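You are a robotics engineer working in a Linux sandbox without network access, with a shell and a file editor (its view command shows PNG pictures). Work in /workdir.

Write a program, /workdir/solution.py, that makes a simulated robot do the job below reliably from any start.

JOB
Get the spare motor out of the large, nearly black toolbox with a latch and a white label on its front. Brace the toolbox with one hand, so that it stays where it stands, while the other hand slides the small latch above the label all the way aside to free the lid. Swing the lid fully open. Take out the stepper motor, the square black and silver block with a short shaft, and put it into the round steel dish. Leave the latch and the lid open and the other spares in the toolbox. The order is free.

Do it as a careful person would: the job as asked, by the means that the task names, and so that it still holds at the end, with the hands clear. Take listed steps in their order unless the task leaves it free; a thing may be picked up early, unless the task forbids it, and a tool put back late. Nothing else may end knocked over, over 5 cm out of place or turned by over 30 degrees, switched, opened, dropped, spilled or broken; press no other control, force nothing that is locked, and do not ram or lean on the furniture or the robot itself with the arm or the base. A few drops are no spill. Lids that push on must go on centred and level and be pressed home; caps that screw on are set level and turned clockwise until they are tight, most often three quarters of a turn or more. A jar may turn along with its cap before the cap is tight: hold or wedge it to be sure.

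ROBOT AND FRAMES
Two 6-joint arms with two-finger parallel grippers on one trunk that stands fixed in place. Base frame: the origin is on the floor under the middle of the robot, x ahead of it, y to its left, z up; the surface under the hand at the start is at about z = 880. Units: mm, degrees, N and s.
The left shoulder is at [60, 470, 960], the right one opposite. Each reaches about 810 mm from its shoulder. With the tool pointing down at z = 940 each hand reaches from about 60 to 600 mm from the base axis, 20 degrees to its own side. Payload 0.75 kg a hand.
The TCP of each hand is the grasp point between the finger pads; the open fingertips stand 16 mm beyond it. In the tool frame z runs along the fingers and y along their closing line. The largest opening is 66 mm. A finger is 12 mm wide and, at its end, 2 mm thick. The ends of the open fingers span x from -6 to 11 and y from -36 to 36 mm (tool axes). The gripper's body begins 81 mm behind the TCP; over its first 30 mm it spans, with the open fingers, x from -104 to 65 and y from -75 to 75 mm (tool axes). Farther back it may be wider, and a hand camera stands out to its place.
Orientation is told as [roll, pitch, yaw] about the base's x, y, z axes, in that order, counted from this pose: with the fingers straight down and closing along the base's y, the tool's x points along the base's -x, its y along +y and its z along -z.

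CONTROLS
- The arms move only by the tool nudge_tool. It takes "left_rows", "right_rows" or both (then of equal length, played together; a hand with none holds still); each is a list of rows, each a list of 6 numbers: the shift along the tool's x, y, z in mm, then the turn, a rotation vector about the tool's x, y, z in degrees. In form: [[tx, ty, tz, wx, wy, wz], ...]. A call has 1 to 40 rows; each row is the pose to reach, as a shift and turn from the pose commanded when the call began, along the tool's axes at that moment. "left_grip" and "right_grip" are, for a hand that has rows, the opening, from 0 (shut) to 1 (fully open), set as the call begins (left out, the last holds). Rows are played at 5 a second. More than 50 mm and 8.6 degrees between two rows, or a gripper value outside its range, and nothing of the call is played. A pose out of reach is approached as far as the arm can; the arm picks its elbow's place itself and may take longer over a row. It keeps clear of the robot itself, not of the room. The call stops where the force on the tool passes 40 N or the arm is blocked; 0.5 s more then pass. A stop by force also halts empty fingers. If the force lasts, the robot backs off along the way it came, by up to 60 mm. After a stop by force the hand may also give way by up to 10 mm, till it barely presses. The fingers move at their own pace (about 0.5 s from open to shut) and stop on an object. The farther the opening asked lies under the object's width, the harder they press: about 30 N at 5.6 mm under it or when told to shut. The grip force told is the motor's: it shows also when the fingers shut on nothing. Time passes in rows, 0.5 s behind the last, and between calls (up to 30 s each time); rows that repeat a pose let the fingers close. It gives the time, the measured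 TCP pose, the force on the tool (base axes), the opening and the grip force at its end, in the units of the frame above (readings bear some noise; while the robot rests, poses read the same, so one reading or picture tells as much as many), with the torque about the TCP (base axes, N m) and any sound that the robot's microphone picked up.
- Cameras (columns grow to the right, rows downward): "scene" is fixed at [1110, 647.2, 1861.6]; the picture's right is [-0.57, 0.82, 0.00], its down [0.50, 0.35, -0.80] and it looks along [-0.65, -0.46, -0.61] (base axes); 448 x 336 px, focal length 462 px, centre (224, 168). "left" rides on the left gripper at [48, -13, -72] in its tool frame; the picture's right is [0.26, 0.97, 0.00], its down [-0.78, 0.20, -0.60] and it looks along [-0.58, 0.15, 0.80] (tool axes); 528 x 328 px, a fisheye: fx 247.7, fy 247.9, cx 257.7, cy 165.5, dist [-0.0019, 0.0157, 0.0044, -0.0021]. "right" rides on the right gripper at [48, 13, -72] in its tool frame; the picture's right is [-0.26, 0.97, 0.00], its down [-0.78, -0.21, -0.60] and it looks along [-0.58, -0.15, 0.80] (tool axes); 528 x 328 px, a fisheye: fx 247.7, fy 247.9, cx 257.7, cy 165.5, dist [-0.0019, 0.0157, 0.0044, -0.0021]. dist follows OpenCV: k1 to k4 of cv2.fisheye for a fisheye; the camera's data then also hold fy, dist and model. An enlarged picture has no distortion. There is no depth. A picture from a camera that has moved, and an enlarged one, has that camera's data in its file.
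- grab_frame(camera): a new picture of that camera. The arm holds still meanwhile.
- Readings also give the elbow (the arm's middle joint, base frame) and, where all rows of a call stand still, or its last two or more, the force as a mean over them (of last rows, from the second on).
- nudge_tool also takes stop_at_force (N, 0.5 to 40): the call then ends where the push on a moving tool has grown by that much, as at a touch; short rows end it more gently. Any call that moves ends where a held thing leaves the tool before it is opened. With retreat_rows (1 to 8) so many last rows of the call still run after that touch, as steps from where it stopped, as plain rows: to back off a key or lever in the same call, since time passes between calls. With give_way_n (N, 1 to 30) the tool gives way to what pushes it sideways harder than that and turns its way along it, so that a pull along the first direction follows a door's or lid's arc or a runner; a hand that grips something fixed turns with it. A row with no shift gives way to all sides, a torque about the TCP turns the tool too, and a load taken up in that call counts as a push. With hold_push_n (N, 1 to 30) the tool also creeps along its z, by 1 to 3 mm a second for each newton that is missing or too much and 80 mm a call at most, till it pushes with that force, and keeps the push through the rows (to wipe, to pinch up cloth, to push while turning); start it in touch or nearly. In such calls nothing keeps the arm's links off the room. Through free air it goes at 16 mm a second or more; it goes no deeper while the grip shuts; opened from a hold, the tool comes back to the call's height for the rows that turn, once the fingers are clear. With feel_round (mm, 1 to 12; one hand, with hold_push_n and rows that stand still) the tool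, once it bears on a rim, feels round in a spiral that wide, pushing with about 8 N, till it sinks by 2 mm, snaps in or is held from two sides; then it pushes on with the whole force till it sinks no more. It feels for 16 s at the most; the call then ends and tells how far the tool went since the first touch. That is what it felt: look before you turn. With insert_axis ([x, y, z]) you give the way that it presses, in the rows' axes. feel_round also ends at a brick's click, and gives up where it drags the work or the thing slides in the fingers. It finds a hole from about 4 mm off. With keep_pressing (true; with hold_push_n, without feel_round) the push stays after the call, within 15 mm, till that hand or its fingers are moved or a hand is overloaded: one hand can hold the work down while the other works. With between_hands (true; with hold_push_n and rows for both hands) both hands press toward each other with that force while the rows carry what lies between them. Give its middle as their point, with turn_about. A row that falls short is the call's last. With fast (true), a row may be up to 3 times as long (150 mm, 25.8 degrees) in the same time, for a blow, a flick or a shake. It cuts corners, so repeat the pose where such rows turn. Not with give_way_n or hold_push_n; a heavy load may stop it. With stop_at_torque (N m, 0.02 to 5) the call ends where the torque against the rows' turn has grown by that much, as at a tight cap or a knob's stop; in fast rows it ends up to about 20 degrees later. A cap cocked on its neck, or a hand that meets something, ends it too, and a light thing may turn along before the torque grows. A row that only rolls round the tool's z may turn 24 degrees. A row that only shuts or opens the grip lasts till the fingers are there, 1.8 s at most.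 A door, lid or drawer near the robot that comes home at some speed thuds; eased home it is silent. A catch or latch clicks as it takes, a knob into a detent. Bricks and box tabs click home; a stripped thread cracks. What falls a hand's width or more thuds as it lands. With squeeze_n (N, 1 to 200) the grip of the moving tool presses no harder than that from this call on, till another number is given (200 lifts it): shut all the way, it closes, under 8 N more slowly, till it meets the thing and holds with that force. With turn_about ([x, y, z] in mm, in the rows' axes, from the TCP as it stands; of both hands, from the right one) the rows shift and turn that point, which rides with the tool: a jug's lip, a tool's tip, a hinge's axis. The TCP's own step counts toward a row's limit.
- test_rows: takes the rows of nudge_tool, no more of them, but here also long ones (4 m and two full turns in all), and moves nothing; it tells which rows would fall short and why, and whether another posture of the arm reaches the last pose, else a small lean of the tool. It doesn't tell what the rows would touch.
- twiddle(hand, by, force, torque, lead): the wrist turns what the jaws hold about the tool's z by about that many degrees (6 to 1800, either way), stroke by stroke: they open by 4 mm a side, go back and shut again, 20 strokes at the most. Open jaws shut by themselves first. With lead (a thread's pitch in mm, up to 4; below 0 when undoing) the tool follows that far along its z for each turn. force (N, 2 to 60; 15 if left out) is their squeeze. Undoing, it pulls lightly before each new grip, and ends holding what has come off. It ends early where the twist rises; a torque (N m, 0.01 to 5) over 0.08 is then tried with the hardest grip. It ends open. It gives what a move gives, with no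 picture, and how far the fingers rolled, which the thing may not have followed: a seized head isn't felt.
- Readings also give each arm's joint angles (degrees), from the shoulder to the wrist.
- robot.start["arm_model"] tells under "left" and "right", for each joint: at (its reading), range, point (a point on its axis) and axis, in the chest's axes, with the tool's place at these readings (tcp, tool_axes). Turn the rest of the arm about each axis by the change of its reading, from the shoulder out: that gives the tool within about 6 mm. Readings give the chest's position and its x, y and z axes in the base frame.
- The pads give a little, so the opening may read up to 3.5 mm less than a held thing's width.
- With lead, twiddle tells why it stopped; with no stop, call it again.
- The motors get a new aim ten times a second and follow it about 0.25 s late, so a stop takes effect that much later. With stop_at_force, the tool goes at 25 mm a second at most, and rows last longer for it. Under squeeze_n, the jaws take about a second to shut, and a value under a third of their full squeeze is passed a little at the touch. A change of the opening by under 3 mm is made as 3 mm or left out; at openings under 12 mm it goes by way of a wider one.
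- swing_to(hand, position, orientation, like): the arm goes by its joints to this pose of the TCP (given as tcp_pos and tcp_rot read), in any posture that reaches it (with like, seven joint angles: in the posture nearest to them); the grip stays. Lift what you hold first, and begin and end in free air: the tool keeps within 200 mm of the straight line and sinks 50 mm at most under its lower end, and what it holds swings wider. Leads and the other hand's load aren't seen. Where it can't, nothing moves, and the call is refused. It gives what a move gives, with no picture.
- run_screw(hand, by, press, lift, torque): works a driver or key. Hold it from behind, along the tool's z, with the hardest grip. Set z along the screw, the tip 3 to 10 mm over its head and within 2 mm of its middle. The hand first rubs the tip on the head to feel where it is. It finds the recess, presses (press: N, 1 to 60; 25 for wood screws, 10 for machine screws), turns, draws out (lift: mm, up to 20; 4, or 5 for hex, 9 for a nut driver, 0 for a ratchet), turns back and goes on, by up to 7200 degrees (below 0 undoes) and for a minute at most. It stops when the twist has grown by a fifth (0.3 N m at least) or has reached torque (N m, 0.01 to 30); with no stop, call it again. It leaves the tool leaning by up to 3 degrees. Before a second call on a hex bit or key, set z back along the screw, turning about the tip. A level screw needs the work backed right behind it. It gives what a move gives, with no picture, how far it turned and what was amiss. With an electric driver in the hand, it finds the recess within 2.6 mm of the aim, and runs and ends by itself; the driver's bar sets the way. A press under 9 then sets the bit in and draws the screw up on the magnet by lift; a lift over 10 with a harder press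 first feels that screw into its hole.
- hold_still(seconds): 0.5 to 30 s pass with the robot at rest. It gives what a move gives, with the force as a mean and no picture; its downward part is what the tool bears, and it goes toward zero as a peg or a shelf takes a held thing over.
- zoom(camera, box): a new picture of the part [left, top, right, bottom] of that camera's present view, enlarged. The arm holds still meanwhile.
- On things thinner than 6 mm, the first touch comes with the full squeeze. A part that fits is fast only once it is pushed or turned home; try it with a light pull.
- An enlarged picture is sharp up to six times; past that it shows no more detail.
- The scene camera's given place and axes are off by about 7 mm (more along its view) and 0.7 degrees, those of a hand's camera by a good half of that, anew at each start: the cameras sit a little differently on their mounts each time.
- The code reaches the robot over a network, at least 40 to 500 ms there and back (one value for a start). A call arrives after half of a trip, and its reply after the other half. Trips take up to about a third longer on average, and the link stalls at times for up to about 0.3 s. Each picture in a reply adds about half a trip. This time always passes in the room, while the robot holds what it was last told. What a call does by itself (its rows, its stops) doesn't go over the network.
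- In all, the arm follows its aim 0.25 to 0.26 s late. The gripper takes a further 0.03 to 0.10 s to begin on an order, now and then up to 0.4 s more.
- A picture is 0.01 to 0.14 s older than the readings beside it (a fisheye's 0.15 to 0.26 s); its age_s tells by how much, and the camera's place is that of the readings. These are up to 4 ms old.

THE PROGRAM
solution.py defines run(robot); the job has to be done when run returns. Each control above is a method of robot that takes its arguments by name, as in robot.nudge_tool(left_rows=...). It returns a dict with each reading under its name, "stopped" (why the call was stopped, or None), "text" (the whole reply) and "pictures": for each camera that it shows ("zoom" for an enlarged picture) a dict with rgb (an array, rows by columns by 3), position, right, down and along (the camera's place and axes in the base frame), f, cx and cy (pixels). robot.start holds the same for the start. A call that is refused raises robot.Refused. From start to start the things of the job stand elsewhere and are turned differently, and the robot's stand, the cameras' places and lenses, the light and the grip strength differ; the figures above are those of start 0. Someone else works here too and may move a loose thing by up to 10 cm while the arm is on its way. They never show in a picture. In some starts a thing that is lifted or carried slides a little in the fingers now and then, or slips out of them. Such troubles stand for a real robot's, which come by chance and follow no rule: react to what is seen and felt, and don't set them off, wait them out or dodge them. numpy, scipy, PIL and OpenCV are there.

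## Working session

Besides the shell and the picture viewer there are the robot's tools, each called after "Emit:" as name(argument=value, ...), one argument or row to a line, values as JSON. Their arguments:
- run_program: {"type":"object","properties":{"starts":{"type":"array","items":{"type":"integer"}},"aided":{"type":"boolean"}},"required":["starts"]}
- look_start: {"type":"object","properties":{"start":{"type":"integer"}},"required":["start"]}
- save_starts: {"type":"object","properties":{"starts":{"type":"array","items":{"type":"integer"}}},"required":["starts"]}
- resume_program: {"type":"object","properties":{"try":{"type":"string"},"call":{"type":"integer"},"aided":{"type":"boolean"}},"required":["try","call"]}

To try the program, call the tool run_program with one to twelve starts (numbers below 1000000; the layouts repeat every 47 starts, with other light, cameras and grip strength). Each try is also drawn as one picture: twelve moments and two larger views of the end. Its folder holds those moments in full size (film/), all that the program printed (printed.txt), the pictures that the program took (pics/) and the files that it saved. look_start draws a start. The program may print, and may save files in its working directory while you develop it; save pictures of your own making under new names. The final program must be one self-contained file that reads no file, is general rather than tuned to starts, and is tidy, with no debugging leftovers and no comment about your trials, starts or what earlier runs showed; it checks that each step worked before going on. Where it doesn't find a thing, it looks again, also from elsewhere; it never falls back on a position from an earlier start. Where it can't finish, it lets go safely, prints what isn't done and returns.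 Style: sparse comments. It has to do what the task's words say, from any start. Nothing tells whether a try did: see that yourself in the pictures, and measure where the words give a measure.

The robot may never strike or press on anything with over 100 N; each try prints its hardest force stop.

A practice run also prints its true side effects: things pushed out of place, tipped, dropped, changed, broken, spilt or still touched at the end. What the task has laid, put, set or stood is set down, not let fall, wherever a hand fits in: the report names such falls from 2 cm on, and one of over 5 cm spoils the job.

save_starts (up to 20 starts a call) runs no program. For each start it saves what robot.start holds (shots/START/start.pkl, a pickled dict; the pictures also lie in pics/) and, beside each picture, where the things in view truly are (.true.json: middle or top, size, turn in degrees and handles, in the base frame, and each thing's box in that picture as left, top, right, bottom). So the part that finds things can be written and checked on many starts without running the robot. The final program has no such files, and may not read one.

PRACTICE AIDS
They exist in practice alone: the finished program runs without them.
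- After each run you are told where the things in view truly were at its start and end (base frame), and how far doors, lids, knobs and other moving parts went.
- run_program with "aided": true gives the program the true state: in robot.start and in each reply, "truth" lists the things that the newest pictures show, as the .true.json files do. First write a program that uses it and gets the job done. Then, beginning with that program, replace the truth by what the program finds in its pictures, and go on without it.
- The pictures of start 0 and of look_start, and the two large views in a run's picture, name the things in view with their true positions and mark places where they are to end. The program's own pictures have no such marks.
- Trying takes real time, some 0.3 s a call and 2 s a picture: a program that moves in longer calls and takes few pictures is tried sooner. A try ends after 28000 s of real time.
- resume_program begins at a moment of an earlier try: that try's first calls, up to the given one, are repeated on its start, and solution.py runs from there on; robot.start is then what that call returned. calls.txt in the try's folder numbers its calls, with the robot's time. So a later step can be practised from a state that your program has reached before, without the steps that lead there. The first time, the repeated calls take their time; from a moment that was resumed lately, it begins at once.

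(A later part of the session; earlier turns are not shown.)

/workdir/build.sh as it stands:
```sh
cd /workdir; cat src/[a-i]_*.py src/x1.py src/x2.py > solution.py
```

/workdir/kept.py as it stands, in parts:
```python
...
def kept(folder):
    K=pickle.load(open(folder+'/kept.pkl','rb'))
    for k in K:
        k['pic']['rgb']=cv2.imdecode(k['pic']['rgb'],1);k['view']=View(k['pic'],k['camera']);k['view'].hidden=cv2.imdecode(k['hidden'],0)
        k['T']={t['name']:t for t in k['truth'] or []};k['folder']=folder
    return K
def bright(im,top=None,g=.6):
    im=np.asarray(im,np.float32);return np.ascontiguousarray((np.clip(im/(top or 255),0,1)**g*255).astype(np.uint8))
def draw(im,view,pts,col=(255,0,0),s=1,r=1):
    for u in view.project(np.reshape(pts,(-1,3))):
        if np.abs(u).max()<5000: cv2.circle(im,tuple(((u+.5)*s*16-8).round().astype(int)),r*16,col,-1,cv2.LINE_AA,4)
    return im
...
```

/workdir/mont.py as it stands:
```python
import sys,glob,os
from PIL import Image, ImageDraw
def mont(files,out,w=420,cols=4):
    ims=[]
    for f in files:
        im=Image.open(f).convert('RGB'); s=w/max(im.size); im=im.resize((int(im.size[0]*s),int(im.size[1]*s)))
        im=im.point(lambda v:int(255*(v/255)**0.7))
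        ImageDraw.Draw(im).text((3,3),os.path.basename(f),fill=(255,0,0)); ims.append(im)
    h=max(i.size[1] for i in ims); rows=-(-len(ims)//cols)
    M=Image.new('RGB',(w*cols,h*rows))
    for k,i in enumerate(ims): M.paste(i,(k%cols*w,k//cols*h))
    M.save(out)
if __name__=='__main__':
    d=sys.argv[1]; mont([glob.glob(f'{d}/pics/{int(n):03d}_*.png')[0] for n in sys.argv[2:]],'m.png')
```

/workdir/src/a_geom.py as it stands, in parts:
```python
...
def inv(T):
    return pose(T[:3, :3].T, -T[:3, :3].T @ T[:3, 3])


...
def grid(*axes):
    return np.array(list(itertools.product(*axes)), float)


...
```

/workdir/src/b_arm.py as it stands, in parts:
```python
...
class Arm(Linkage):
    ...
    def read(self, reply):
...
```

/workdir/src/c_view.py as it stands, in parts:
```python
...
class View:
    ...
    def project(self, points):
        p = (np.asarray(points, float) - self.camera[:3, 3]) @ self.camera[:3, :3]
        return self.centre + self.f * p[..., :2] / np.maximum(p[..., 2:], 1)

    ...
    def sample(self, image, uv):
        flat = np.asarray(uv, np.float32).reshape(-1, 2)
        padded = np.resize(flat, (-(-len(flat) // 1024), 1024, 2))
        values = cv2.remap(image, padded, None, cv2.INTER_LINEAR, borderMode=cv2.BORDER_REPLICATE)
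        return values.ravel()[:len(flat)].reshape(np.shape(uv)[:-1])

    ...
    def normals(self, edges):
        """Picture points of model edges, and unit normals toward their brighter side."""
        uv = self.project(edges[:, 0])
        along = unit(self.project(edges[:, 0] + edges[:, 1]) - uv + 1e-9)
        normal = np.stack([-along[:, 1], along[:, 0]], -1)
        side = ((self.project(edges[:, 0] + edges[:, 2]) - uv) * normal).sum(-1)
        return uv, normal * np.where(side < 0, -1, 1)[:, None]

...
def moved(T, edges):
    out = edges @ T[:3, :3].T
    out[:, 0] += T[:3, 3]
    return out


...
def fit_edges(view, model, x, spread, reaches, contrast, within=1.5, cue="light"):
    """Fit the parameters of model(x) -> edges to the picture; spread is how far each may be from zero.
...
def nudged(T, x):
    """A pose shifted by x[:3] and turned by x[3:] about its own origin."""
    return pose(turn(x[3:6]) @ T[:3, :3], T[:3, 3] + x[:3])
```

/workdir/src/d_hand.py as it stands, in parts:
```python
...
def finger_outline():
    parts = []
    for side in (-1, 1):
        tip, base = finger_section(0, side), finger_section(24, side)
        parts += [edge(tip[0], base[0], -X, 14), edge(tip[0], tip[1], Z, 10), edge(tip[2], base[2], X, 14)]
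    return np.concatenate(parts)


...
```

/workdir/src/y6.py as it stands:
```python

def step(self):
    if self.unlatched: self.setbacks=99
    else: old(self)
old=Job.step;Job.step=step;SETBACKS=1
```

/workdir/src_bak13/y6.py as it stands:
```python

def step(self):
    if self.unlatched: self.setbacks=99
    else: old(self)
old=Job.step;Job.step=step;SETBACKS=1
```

View /workdir/m.png

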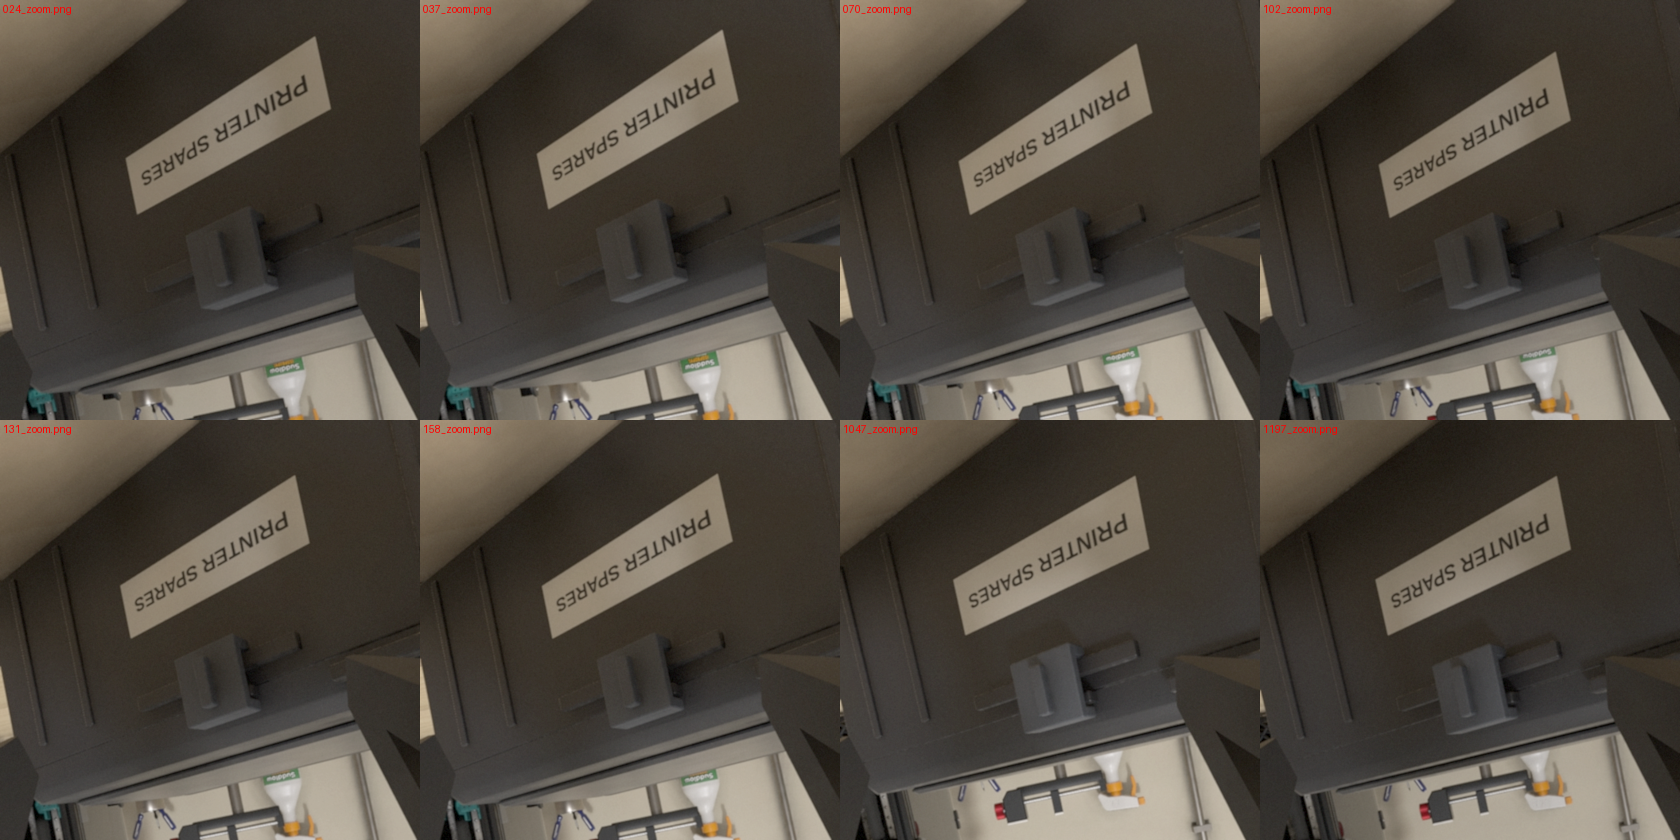

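```bash
cd /workdir && grep -n "DEBUG" src/g_job.py | cut -c1-330; sh build.sh; cat src/y6.py >> solution.py; echo "SETBACKS=0" >> solution.py
```

```text
95:        if DEBUG: keep(None, view, reply)
102:        if DEBUG: print('  anchor', hand.name, (tool - hand.tool)[:3, 3].round(1), rotvec(tool[:3, :3] @ hand.tool[:3, :3].T).round(1), round(far), round(angle))
111:        if DEBUG: print('  outline', round(quality, 2))
157:        if DEBUG: print('  sight', hand and hand.name, [round(float(v[0]), 2) for v in fits], [round(box_evidence(view, v[1], l)) for v, l in zip(fits, lids) if v[0]], box is not None and (box[:3, 3].round().tolist(), round(yaw_of(box))))
176:        if DEBUG: print('  label', round(label, 1), len(boxes), 'lid', lid)
187:        if DEBUG: print('  front', round(label, 2))
198:        if DEBUG: print('  dish', hand and hand.name, round(quality, 2), dish is not None and dish[:3, 3].round())
302:        if DEBUG: print('   bear', round(self.press), round(self.hand.q[2]), self.hand.force, self.drift().round(1), true_box())
419:        if DEBUG: print('  latch start', place.round(1), round(idle, 1), round(softness, 2))
435:            if DEBUG: print('   latch %.1f %.1f %.1f F%.1f r%.0f%s' % (*place, push, np.linalg.norm(hand.force), 'S' * hand.swivelling), 'brace %.1f %.1f %.1f' % tuple(brace.drift() @ self.box[:3, :3]), 'c%.1f p%.0f r%.0f' % (brace.counter, brace.press, np.linalg.norm(brace.hand.force)), true_box())
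454:            if DEBUG: print('  offset', offset, true_box()); stage('latched')
475:        if DEBUG: stage('latch'); print('latch', hand.name, describe(R), 'brace', np.round(stance), spot)
483:        if DEBUG: print('  brace', np.round(stance), spot)
546:        if DEBUG: stage('lid'); print('lid', hand.name, describe(R), x)
575:            if DEBUG: print('   lid end', apply(inv(self.box @ lid_pose(96)) @ hand.tool @ inv(at(96, -45, 88)) @ self.box @ lid_pose(96), (x, -45, 88)).round(1))
```

Emit:
run_program(
  starts=[624,629],
  aided=true,
)

```text
start 624: the program ran to its end; ended at 110 s after 90 calls; force stops 2, the hardest at 40 N; side effects: none; picture: runs/060_start624/film.png
truly, at the start (base frame, mm): spares case middle [445.0, -142.0, 924.0], turned -65.0 degrees; spares case latch middle [380.0, -171.0, 965.0], slid to 0.0 (shut 0.0, open 26.0); spares case lid middle [447.0, -140.0, 977.0], turned to -0.0 degrees (shut 0.0, open 96.0); steel parts dish middle [336.0, 173.0, 901.0], turned -147.0 degrees; glass wash jar middle [540.0, 520.0, 925.0], turned -90.0 degrees; frame corner screw middle [520.0, 229.0, 902.0], turned to 0.0 degrees (shut 0.0, open 1440.0); wire brush middle [540.0, 740.0, 900.0], turned -87.0 degrees; frame corner middle [551.0, 207.0, 889.0], turned -90.0 degrees
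truly, at the end (base frame, mm): spares case middle [447.0, -140.0, 924.0], turned -64.0 degrees; spares case latch middle [394.0, -194.0, 965.0], slid to 26.0 (shut 0.0, open 26.0); spares case lid middle [449.0, -139.0, 977.0], turned to -0.0 degrees (shut 0.0, open 96.0); steel parts dish middle [336.0, 173.0, 901.0], turned -147.0 degrees; glass wash jar middle [540.0, 520.0, 925.0], turned -90.0 degrees; wire brush middle [540.0, 740.0, 900.0], turned -87.0 degrees; frame corner middle [551.0, 207.0, 889.0], turned -90.0 degrees
truly, parts that move: spares case latch slides from 0 (shut) to 26 (open) mm: 0 at the start, 0 to 26 on the way, 26 at the end; spares case lid turns from 0 (shut) to 96 (open) degrees: -0 at the start, -0 to -0 on the way, -0 at the end; frame corner screw turns from 0 (shut) to 1440 (open) degrees: 0 at the start, 0 to 0 on the way, 0 at the end; printer door turns from 0 (shut) to 100 (open) degrees: 57.1 at the start, 57.1 to 57.1 on the way, 57.1 at the end
Not done: the lid is not fully open; the motor is not in the dish

start 629: the program ran to its end; ended at 209 s after 189 calls; force stops 0; side effects: none; picture: runs/060_start629/film.png
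truly, at the start (base frame, mm): spares case middle [569.0, -105.0, 924.0], turned -58.0 degrees; spares case lid middle [571.0, -104.0, 977.0], turned to -0.0 degrees (shut 0.0, open 96.0); steel parts dish middle [482.0, 250.0, 901.0], turned 28.0 degrees; glass wash jar middle [540.0, 470.0, 925.0], turned -90.0 degrees; wire brush middle [540.0, 690.0, 900.0], turned -87.0 degrees; empty spool middle [655.0, 535.0, 903.0], turned -82.0 degrees
truly, at the end (base frame, mm): spares case middle [570.0, -105.0, 924.0], turned -58.0 degrees; spares case latch middle [510.0, -143.0, 965.0], slid to 0.3 (shut 0.0, open 26.0); spares case lid middle [572.0, -104.0, 977.0], turned to -0.0 degrees (shut 0.0, open 96.0); steel parts dish middle [482.0, 250.0, 901.0], turned 28.0 degrees; glass wash jar middle [540.0, 470.0, 925.0], turned -90.0 degrees; wire brush middle [540.0, 690.0, 900.0], turned -87.0 degrees; empty spool middle [655.0, 535.0, 903.0], turned -82.0 degrees
truly, parts that move: spares case lid turns from 0 (shut) to 96 (open) degrees: -0 at the start, -0 to -0 on the way, -0 at the end; spares case latch slides from 0 (shut) to 26 (open) mm: 0 at the start, 0 to 0.3 on the way, 0.3 at the end; frame corner screw turns from 0 (shut) to 1440 (open) degrees: -0 at the start, -0 to -0 on the way, -0 at the end; printer door turns from 0 (shut) to 100 (open) degrees: 57.1 at the start, 57.1 to 57.1 on the way, 57.1 at the end; printer menu dial turns from 0 (shut) to 240 (open) degrees: 0 at the start, 0 to 0 on the way, 0 at the end; left belt tension knob turns from 0 (shut) to 180 (open) degrees: 180 at the start, 180 to 180 on the way, 180 at the end
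Setback: the latch is not all the way aside|Not done: the latch is not aside; the lid is not fully open; the motor is not in the dish
```

```bash
cd /workdir; cat runs/060_start624/out.txt | cut -c1-170; head -75 runs/060_start629/out.txt | cut -c1-170
```

```text
== survey
calib right [-1.7 -5.   3.1] [1.   0.16]
calib right [-1.8 -5.   2.8] [1.   0.74]
calib right [-1.8 -5.   2.8] [1. 1.]
calib left [-1.6 -0.4 -1.8] [1. 1.]
  sight right [0.98] [101] ([439.0, -132.0, 879.0], 117)
  sight left [0.63] [48] ([437.0, -136.0, 870.0], 112)
  label -0.5 2 lid 0
  dish right 0.81 [311. 172. 884.]
  dish left 0.74 [338. 185. 873.]
SURVEY box [ 439. -137.] -64 dish [325. 179.] lid 0
== latch
latch right (71, 37, 0) brace [-13.  36. -90.] [-72 -36 105]
  anchor right [-2.6  6.6  0.6] [ 1.3 -2.4  1.4] 7 3
  outline 0.68
  anchor left [-11.9  35.1  24.6] [-1.3  2.5  1.4] 44 3
  brace [-13.  32. -90.] [-72 -36 105]
  anchor right [-4.   0.   0.7] [-0.4 -0.   0.2] 10 3
REPLY left stopped in row 2 (left hand): the force on the tool passed its limit at 40 N (the readings are from after the stop); the commanded pose is now the measured one
   bear 26 65 [ 12.1 -18.8  24.9] [-0.4  1.4 -1.1] T 1 -0 0 L0.0
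  anchor right [ 2.2  1.5 -0.2] [-0.   0.4 -0.1] 10 3
  offset 0.0 T 1 -0 0 L0.0
== latched
  latch start [ -9.7 -74.1  84.7] 0.0 1.6
   latch -9.4 -74.1 84.2 F1.6 r12 brace -0.5 0.2 -0.2 c5.0 p26 r28 T 1 -0 0 L0.0
   latch -6.2 -74.1 83.1 F1.5 r17 brace -0.7 0.4 -0.2 c5.0 p26 r27 T 0 0 0 L0.0
   latch -2.4 -74.2 83.9 F0.7 r14 brace -0.7 0.5 -0.2 c5.0 p26 r27 T 0 0 0 L0.0
   latch -2.0 -73.6 84.1 F1.6 r9 brace -0.8 0.6 -0.2 c5.0 p26 r27 T 0 0 0 L0.0
   latch -1.8 -74.3 85.2 F3.5 r17 brace -0.9 0.6 -0.2 c5.0 p26 r27 T 0 0 0 L0.0
   latch -1.8 -74.2 85.0 F6.2 r8S brace -0.9 0.6 -0.2 c5.0 p26 r27 T 0 0 0 L0.0
   latch -1.5 -73.8 84.1 F8.0 r10S brace -0.9 0.7 -0.2 c5.0 p26 r26 T 0 0 0 L0.1
   latch 0.6 -73.6 84.8 F8.8 r11S brace -1.0 0.8 -0.2 c5.0 p26 r26 T 0 0 0 L2.0
   latch 3.3 -73.7 85.0 F9.8 r10S brace -1.0 0.8 -0.2 c5.0 p26 r25 T 0 0 0 L4.5
REPLY left stopped in row 2 (left hand): the force on the tool passed its limit at 40 N (the readings are from after the stop); the commanded pose is now the measured one
   bear 28 65 [  9.1 -14.2  24.5] [-0.4  1.  -1.5] T 0 1 0 L6.0
  anchor right [-0.1 -2.3 -1.1] [-0.  -0.1 -0.2] 8 3
  offset 6.0 T 0 1 0 L6.0
== latched
  latch start [ -3.  -73.9  85.1] -0.1 1.6
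   latch -3.1 -72.3 86.4 F1.5 r4 brace -0.4 0.1 -0.0 c5.0 p28 r27 T -0 1 0 L6.0
   latch -2.8 -72.8 84.9 F2.7 r6 brace -0.5 0.1 -0.0 c5.0 p28 r26 T -0 1 0 L6.1
   latch -1.0 -73.9 84.2 F4.2 r6S brace -0.8 0.3 -0.2 c5.0 p28 r26 T -0 1 0 L6.1
   latch 5.1 -73.4 83.6 F2.2 r6S brace -0.8 0.8 -0.2 c5.0 p28 r25 T -0 1 1 L6.1
   latch 5.8 -73.4 84.8 F3.0 r4S brace -0.9 0.8 -0.2 c5.0 p28 r25 T -0 1 1 L6.1
   latch 6.3 -73.9 84.6 F5.3 r7S brace -0.9 0.7 -0.2 c5.0 p28 r27 T -0 1 1 L6.1
   latch 6.3 -73.8 84.6 F7.6 r8S brace -0.9 0.7 -0.2 c5.0 p28 r25 T -0 1 1 L6.1
   latch 6.4 -73.8 84.6 F9.8 r12S brace -1.0 0.9 -0.2 c5.0 p28 r26 T -0 1 1 L6.1
   latch 7.7 -73.4 84.7 F10.8 r12S brace -1.2 1.0 -0.5 c7.5 p32 r31 T -0 1 1 L7.6
   latch 11.6 -73.4 84.3 F10.4 r12S brace -1.4 0.9 -0.6 c7.5 p32 r32 T -0 1 1 L11.1
   latch 13.4 -73.1 84.4 F10.1 r12S brace -1.4 0.9 -0.6 c7.5 p32 r31 T -1 3 1 L12.9
   latch 16.8 -73.5 85.0 F10.2 r10S brace -1.5 1.0 -0.6 c7.5 p32 r30 T -1 3 1 L16.3
   latch 17.4 -73.4 85.1 F11.4 r13S brace -1.5 1.1 -0.6 c7.5 p32 r30 T -1 3 1 L16.8
   latch 21.8 -73.4 83.7 F10.3 r12S brace -1.5 1.2 -0.6 c7.5 p32 r31 T -1 3 1 L21.4
   latch 25.3 -73.2 85.0 F9.2 r10S brace -1.5 1.2 -0.6 c7.5 p32 r30 T -1 3 1 L24.7
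   latch 26.4 -73.8 84.4 F9.8 r11S brace -1.5 1.2 -0.6 c7.5 p32 r30 T -1 3 1 L25.9
   latch 26.6 -73.7 84.4 F11.8 r12S brace -1.7 1.1 -0.6 c7.5 p32 r30 T -1 3 1 L26.0
  anchor right [-1.7 -1.1  0.2] [ 0.1  0.  -0.3] 8 2
  offset 26.25 T -1 3 1 L26.0
== latched
Not done: the lid is not fully open; the motor is not in the dish
== survey
calib right [-5.1  1.8  1.7] [1.   0.66]
calib right [-5.   1.8  1.6] [1.   0.63]
calib right [-5.   1.8  1.7] [1.   0.63]
calib left [ 2.2  2.1 -1.2] [1. 1.]
  sight right [0.92] [96] ([545.0, -84.0, 873.0], 120)
  sight left [0.81] [95] ([585.0, -86.0, 875.0], 122)
  label -0.8 2 lid 0
  dish right 0.59 [824. 160. 898.]
  dish left 0.85 [493. 265. 878.]
SURVEY box [ 562. -106.] -58 dish [493. 265.] lid 0
== latch
latch right (64, 37, 0) brace [ -9.  28. -90.] [-72 -36 105]
  anchor right [-0.1 15.3  7.6] [-3.7 -4.5  3.1] 17 7
  outline 0.62
  anchor left [-3.8 -0.3  6.7] [-1.5  1.8  0.7] 8 2
  brace [ -9.  28. -90.] [-72 -36 105]
  anchor right [-3.2 -2.4 -2.8] [-0.6  0.3  0.5] 16 7
   bear 28 62 [-11.5   8.6  21.1] [-0.1  1.5 -1.7] T 0 0 0 L0.0
  anchor right [ 1.5 -0.4  0.2] [ 0.1  0.2 -0.3] 15 7
  offset 0.0 T 0 0 0 L0.0
== latched
  latch start [ -8.3 -72.5  86.3] -0.1 2.24
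   latch -4.6 -72.6 84.8 F0.1 r5 brace 0.1 0.1 -0.1 c5.0 p28 r25 T 0 0 0 L0.0
   latch -2.7 -73.4 86.2 F0.3 r17 brace 0.1 0.1 -0.1 c5.0 p28 r25 T 0 0 0 L0.0
   latch 2.3 -74.1 84.6 F0.1 r10 brace 0.2 0.2 -0.1 c5.0 p28 r26 T 0 0 0 L0.0
   latch 3.8 -73.6 84.6 F0.1 r4 brace 0.2 0.2 -0.1 c5.0 p28 r26 T 0 0 0 L0.0
   latch 7.2 -72.9 86.5 F0.1 r15 brace 0.2 0.2 -0.1 c5.0 p28 r26 T 0 0 0 L0.0
   latch 10.4 -72.9 85.8 F0.1 r5 brace 0.2 0.2 -0.1 c5.0 p28 r25 T 0 0 0 L0.0
   latch 15.0 -73.1 84.2 F0.1 r9 brace 0.2 0.2 -0.1 c5.0 p28 r25 T 0 0 0 L0.0
   latch 17.3 -73.8 85.4 F0.1 r17 brace 0.2 0.2 -0.1 c5.0 p28 r26 T 0 0 0 L0.0
   latch 21.0 -72.8 86.0 F0.1 r7 brace 0.2 0.2 -0.1 c5.0 p28 r25 T 0 0 0 L0.0
   latch 23.2 -72.7 85.5 F0.1 r8 brace 0.2 0.2 -0.1 c5.0 p28 r26 T 0 0 0 L0.0
   latch 27.6 -74.7 81.7 F0.1 r12 brace 0.2 0.2 -0.1 c5.0 p28 r25 T 0 0 0 L0.0
   latch 30.0 -72.6 87.6 F0.1 r8 brace 0.2 0.2 -0.1 c5.0 p28 r26 T 0 0 0 L0.0
  anchor right [ 0.1 -0.8  0.3] [ 0.  -0.1  0.1] 15 7
  offset 0.0 T 0 0 0 L0.0
== latched
  latch start [ -8.2 -72.2  85.8] -0.2 2.24
   latch -5.4 -71.3 85.2 F0.2 r5 brace 0.3 0.3 -0.2 c5.0 p28 r26 T 0 0 0 L0.0
   latch -1.9 -73.4 84.6 F0.1 r17 brace 0.3 0.3 -0.2 c5.0 p28 r25 T 0 0 0 L0.0
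   latch 0.2 -72.1 86.2 F0.1 r15 brace 0.3 0.3 -0.2 c5.0 p28 r26 T 0 0 0 L0.0
   latch 3.4 -72.8 83.1 F0.1 r4 brace 0.3 0.3 -0.2 c5.0 p28 r26 T 0 0 0 L0.0
   latch 4.7 -72.2 83.9 F0.7 r11 brace 0.1 0.1 -0.1 c5.0 p28 r25 T 0 0 0 L0.0
   latch 8.2 -70.3 85.4 F0.2 r17 brace 0.1 0.1 -0.1 c5.0 p28 r26 T 0 0 0 L0.0
   latch 10.4 -71.6 84.5 F0.1 r18 brace 0.1 0.1 -0.1 c5.0 p28 r25 T 0 0 0 L0.0
   latch 13.7 -71.4 85.2 F0.1 r16 brace 0.1 0.1 -0.1 c5.0 p28 r26 T 0 0 0 L0.0
   latch 16.5 -71.1 85.8 F0.1 r14 brace 0.1 0.1 -0.1 c5.0 p28 r26 T 0 0 0 L0.0
   latch 18.8 -71.3 85.9 F0.4 r19 brace 0.1 0.1 -0.1 c5.0 p28 r25 T 0 0 0 L0.0
   latch 21.9 -71.5 85.4 F0.4 r18 brace 0.1 0.1 -0.1 c5.0 p28 r26 T 0 0 0 L0.0
   latch 24.7 -71.7 84.7 F0.1 r18 brace 0.1 0.1 -0.1 c5.0 p28 r26 T 0 0 0 L0.0
   latch 27.3 -71.9 85.0 F0.2 r15 brace 0.1 0.1 -0.1 c5.0 p28 r26 T 0 0 0 L0.0
   latch 30.0 -72.0 86.2 F0.3 r18 brace 0.1 0.1 -0.1 c5.0 p28 r25 T 0 0 0 L0.0
  anchor right [-0.3  0.3 -0.1] [ 0.1 -0.   0.1] 15 7
  offset 0.25 T 0 0 0 L0.0
== latched
  latch start [ -8.4 -71.8  85.2] 0.0 2.25
   latch -5.4 -71.2 84.9 F0.1 r14 brace 0.1 0.2 -0.1 c5.0 p28 r25 T 0 0 0 L0.0
   latch -2.0 -70.7 85.6 F0.1 r13 brace 0.1 0.2 -0.1 c5.0 p28 r26 T 0 0 0 L0.0
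   latch -0.2 -70.4 84.6 F0.1 r10 brace 0.1 0.2 -0.1 c5.0 p28 r25 T 0 0 0 L0.0
   latch 0.4 -70.9 84.8 F0.9 r17 brace 0.1 0.2 -0.1 c5.0 p28 r25 T 0 0 0 L0.0
   latch 5.7 -71.8 84.0 F0.1 r7 brace 0.2 0.3 -0.2 c5.0 p28 r25 T 0 0 0 L0.0
   latch 7.1 -70.0 86.0 F0.1 r9 brace 0.1 0.2 -0.1 c5.0 p28 r25 T 0 0 0 L0.0
   latch 9.1 -70.8 85.1 F0.2 r18 brace 0.1 0.2 -0.1 c5.0 p28 r26 T 0 0 0 L0.0
   latch 12.0 -70.7 85.3 F0.1 r8 brace 0.1 0.2 -0.1 c5.0 p28 r26 T 0 0 0 L0.0
   latch 14.6 -70.0 86.6 F0.1 r7 brace 0.1 0.2 -0.1 c5.0 p28 r25 T 0 0 0 L0.0
   latch 17.4 -71.5 84.6 F0.1 r17 brace 0.1 0.2 -0.1 c5.0 p28 r25 T 0 0 0 L0.0
   latch 21.5 -70.2 87.5 F0.1 r11 brace 0.2 0.3 -0.1 c5.0 p28 r26 T 0 0 0 L0.0
   latch 22.5 -70.4 85.4 F0.1 r6 brace 0.2 0.3 -0.1 c5.0 p28 r26 T 0 0 0 L0.0
   latch 26.6 -70.5 84.5 F0.1 r10 brace 0.2 0.3 -0.1 c5.0 p28 r25 T 0 0 0 L0.0
   latch 29.4 -71.6 83.3 F0.1 r8 brace 0.2 0.3 -0.1 c5.0 p28 r26 T 0 0 0 L0.0
   latch 32.4 -70.6 84.2 F0.1 r11 brace 0.2 0.3 -0.1 c5.0 p28 r25 T 0 0 0 L0.0
  anchor right [ 0.1  0.2 -0.1] [-0.   0.  -0.1] 15 7
  offset 0.0 T 0 0 0 L0.0
== latched
```

```bash
cd /workdir && ls runs/060_start629/pics | grep png | head -12 | tr '\n' ' '; ls runs/060_start624/pics | grep png | head -22| tr '\n' ' '; python3 - <<'E'
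from mont import mont
import glob
a=sorted(glob.glob('runs/060_start629/pics/*zoom.png'))[:4]
b=sorted(glob.glob('runs/060_start624/pics/*zoom.png'))
mont(a+b[:3]+[b[11]],'m.png')
E
cat kept.py; grep -n -B2 -A22 "def calibrate" src/d_hand.py
```

```text
000_left.png 000_right.png 000_scene.png 001_zoom.png 003_zoom.png 006_zoom.png 007_zoom.png 011_zoom.png 012_zoom.png 013_zoom.png 014_zoom.png 015_zoom.png 000_left.png 000_right.png 000_scene.png 001_zoom.png 003_zoom.png 006_zoom.png 007_zoom.png 011_zoom.png 012_zoom.png 013_zoom.png 014_zoom.png 015_zoom.png 016_zoom.png 021_zoom.png 022_zoom.png 024_zoom.png 039_zoom.png 066_zoom.png 101_zoom.png import pickle,cv2,numpy as np,glob,re
exec(open('/workdir/solution.py').read())
DEBUG=False
def kept(folder):
    K=pickle.load(open(folder+'/kept.pkl','rb'))
    for k in K:
        k['pic']['rgb']=cv2.imdecode(k['pic']['rgb'],1);k['view']=View(k['pic'],k['camera']);k['view'].hidden=cv2.imdecode(k['hidden'],0)
        k['T']={t['name']:t for t in k['truth'] or []};k['folder']=folder
    return K
def bright(im,top=None,g=.6):
    im=np.asarray(im,np.float32);return np.ascontiguousarray((np.clip(im/(top or 255),0,1)**g*255).astype(np.uint8))
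def draw(im,view,pts,col=(255,0,0),s=1,r=1):
    for u in view.project(np.reshape(pts,(-1,3))):
        if np.abs(u).max()<5000: cv2.circle(im,tuple(((u+.5)*s*16-8).round().astype(int)),r*16,col,-1,cv2.LINE_AA,4)
    return im
from mont import mont
146-        return self.look(apply(self.tool @ self.camera, [[-200, -70, 100], [200, 70, 100]]), 0)
147-
148:    def calibrate(self):
149-        """Find where the camera sits on its mount from the open fingertips, seen against the table."""
150-        outline = finger_outline()
151-        view = self.look(apply(self.tool, outline[:, 0]), 0.2, hide=False)
152-        view.camera = self.camera
153-        uv, normal = view.normals(outline)
154-        guesses = grid(range(-10, 11), range(-10, 11), range(-10, 11, 2)) @ self.camera[:3, :3].T
155-        uv = view.project(outline[::2, 0] - guesses[:, None])
156-        step = view.sample(view.tone, uv + 4 * normal[::2]) - view.sample(view.tone, uv - 4 * normal[::2])
157-        start = np.r_[guesses[np.clip(step, -0.3, 0.6).sum(1).argmax()], 0, 0, 0]
158-        x, _, good = fit_edges(view, lambda x: moved(self.camera @ inv(nudged(self.camera, x)), outline),
159-                               start, [5, 5, 5, 0.1, 0.1, 0.1], (8, 4, 2), 0.3)
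160-        if DEBUG: print('calib', self.name, x[:3].round(1), good.reshape(2, -1).mean(1))
161-        if good.reshape(2, -1).mean(1).min() > 0.85:
162-            self.camera, self.calibrated = nudged(self.camera, x), True
```

View /workdir/m.png

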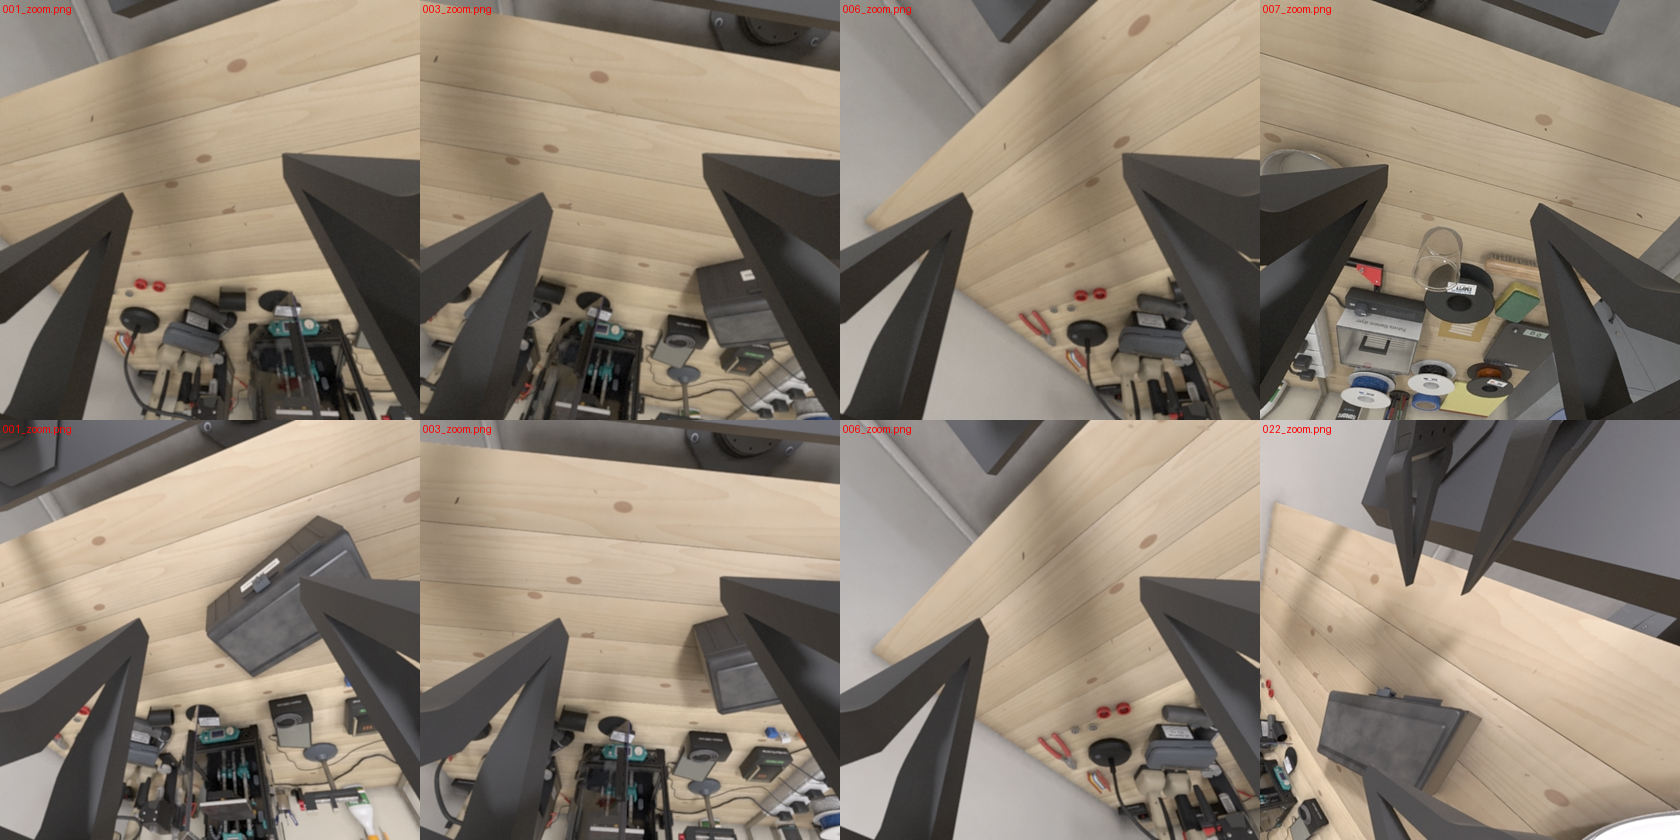

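```bash
cd /workdir && cat > t80.py <<'E'
exec(open('kept.py').read())
import sys
K=kept('runs/060_start629')
outline_=finger_outline()
for n,k in enumerate(K[:1]):
    view=k['view'];cam=inv(k['tool'])@k['camera'];view.camera=cam
    uv, normal = view.normals(outline_)
    guesses = grid(range(-10, 11), range(-10, 11), range(-10, 11, 2)) @ cam[:3, :3].T
    uv = view.project(outline_[::2, 0] - guesses[:, None])
    step = view.sample(view.tone, uv + 4 * normal[::2]) - view.sample(view.tone, uv - 4 * normal[::2])
    start = np.r_[guesses[np.clip(step, -0.3, 0.6).sum(1).argmax()], 0, 0, 0]
    model=lambda x: moved(cam @ inv(nudged(cam, x)), outline_)
    x, _, good = fit_edges(view, model,start, [5, 5, 5, 0.1, 0.1, 0.1], (8, 4, 2), 0.3)
    print(x,good.astype(int),view.size,view.f,cam[:3,3])
    s=2
    im=cv2.resize(bright(view.rgb),None,fx=s,fy=s,interpolation=cv2.INTER_CUBIC)
    draw(im,view,model(x)[good,0],(0,255,0),s,2);draw(im,view,model(x)[~good,0],(255,0,0),s,2)
    cv2.imwrite('m.png',im[...,::-1])
E
python3 t80.py; grep -h "^calib" runs/0[3-6]*/out.txt | awk '{print $2, $(NF-1), $NF}' | tr -d '[]' | awk '{m=($2<$3)?$2:$3; b=int(m*10); c[$1" "b]++} END{for(k in c) print k, c[k]}' | sort
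```

```text
[-5.08  1.8   1.66  0.05  0.   -0.08] [1 1 1 1 1 1 1 1 1 1 1 1 1 1 1 1 1 1 1 1 1 1 1 1 1 1 1 1 1 1 1 1 1 1 1 1 1 1 1 1 1 1 1 1 1 1 1 1 1 1 1 1 1 1 1 1 1 1 1 1 1 1 0 0 0 0 1 0 0 0 0 0 0 0 0 0] [528 528] 286.0 [ 48.35  13.16 -71.54]
left 0 79
left 1 1
left 10 76
left 2 4
left 3 4
left 6 3
left 7 2
left 8 2
left 9 14
right 0 12
right 1 8
right 10 139
right 2 14
right 3 4
right 4 12
right 5 2
right 6 6
right 7 2
right 8 4
right 9 11
```

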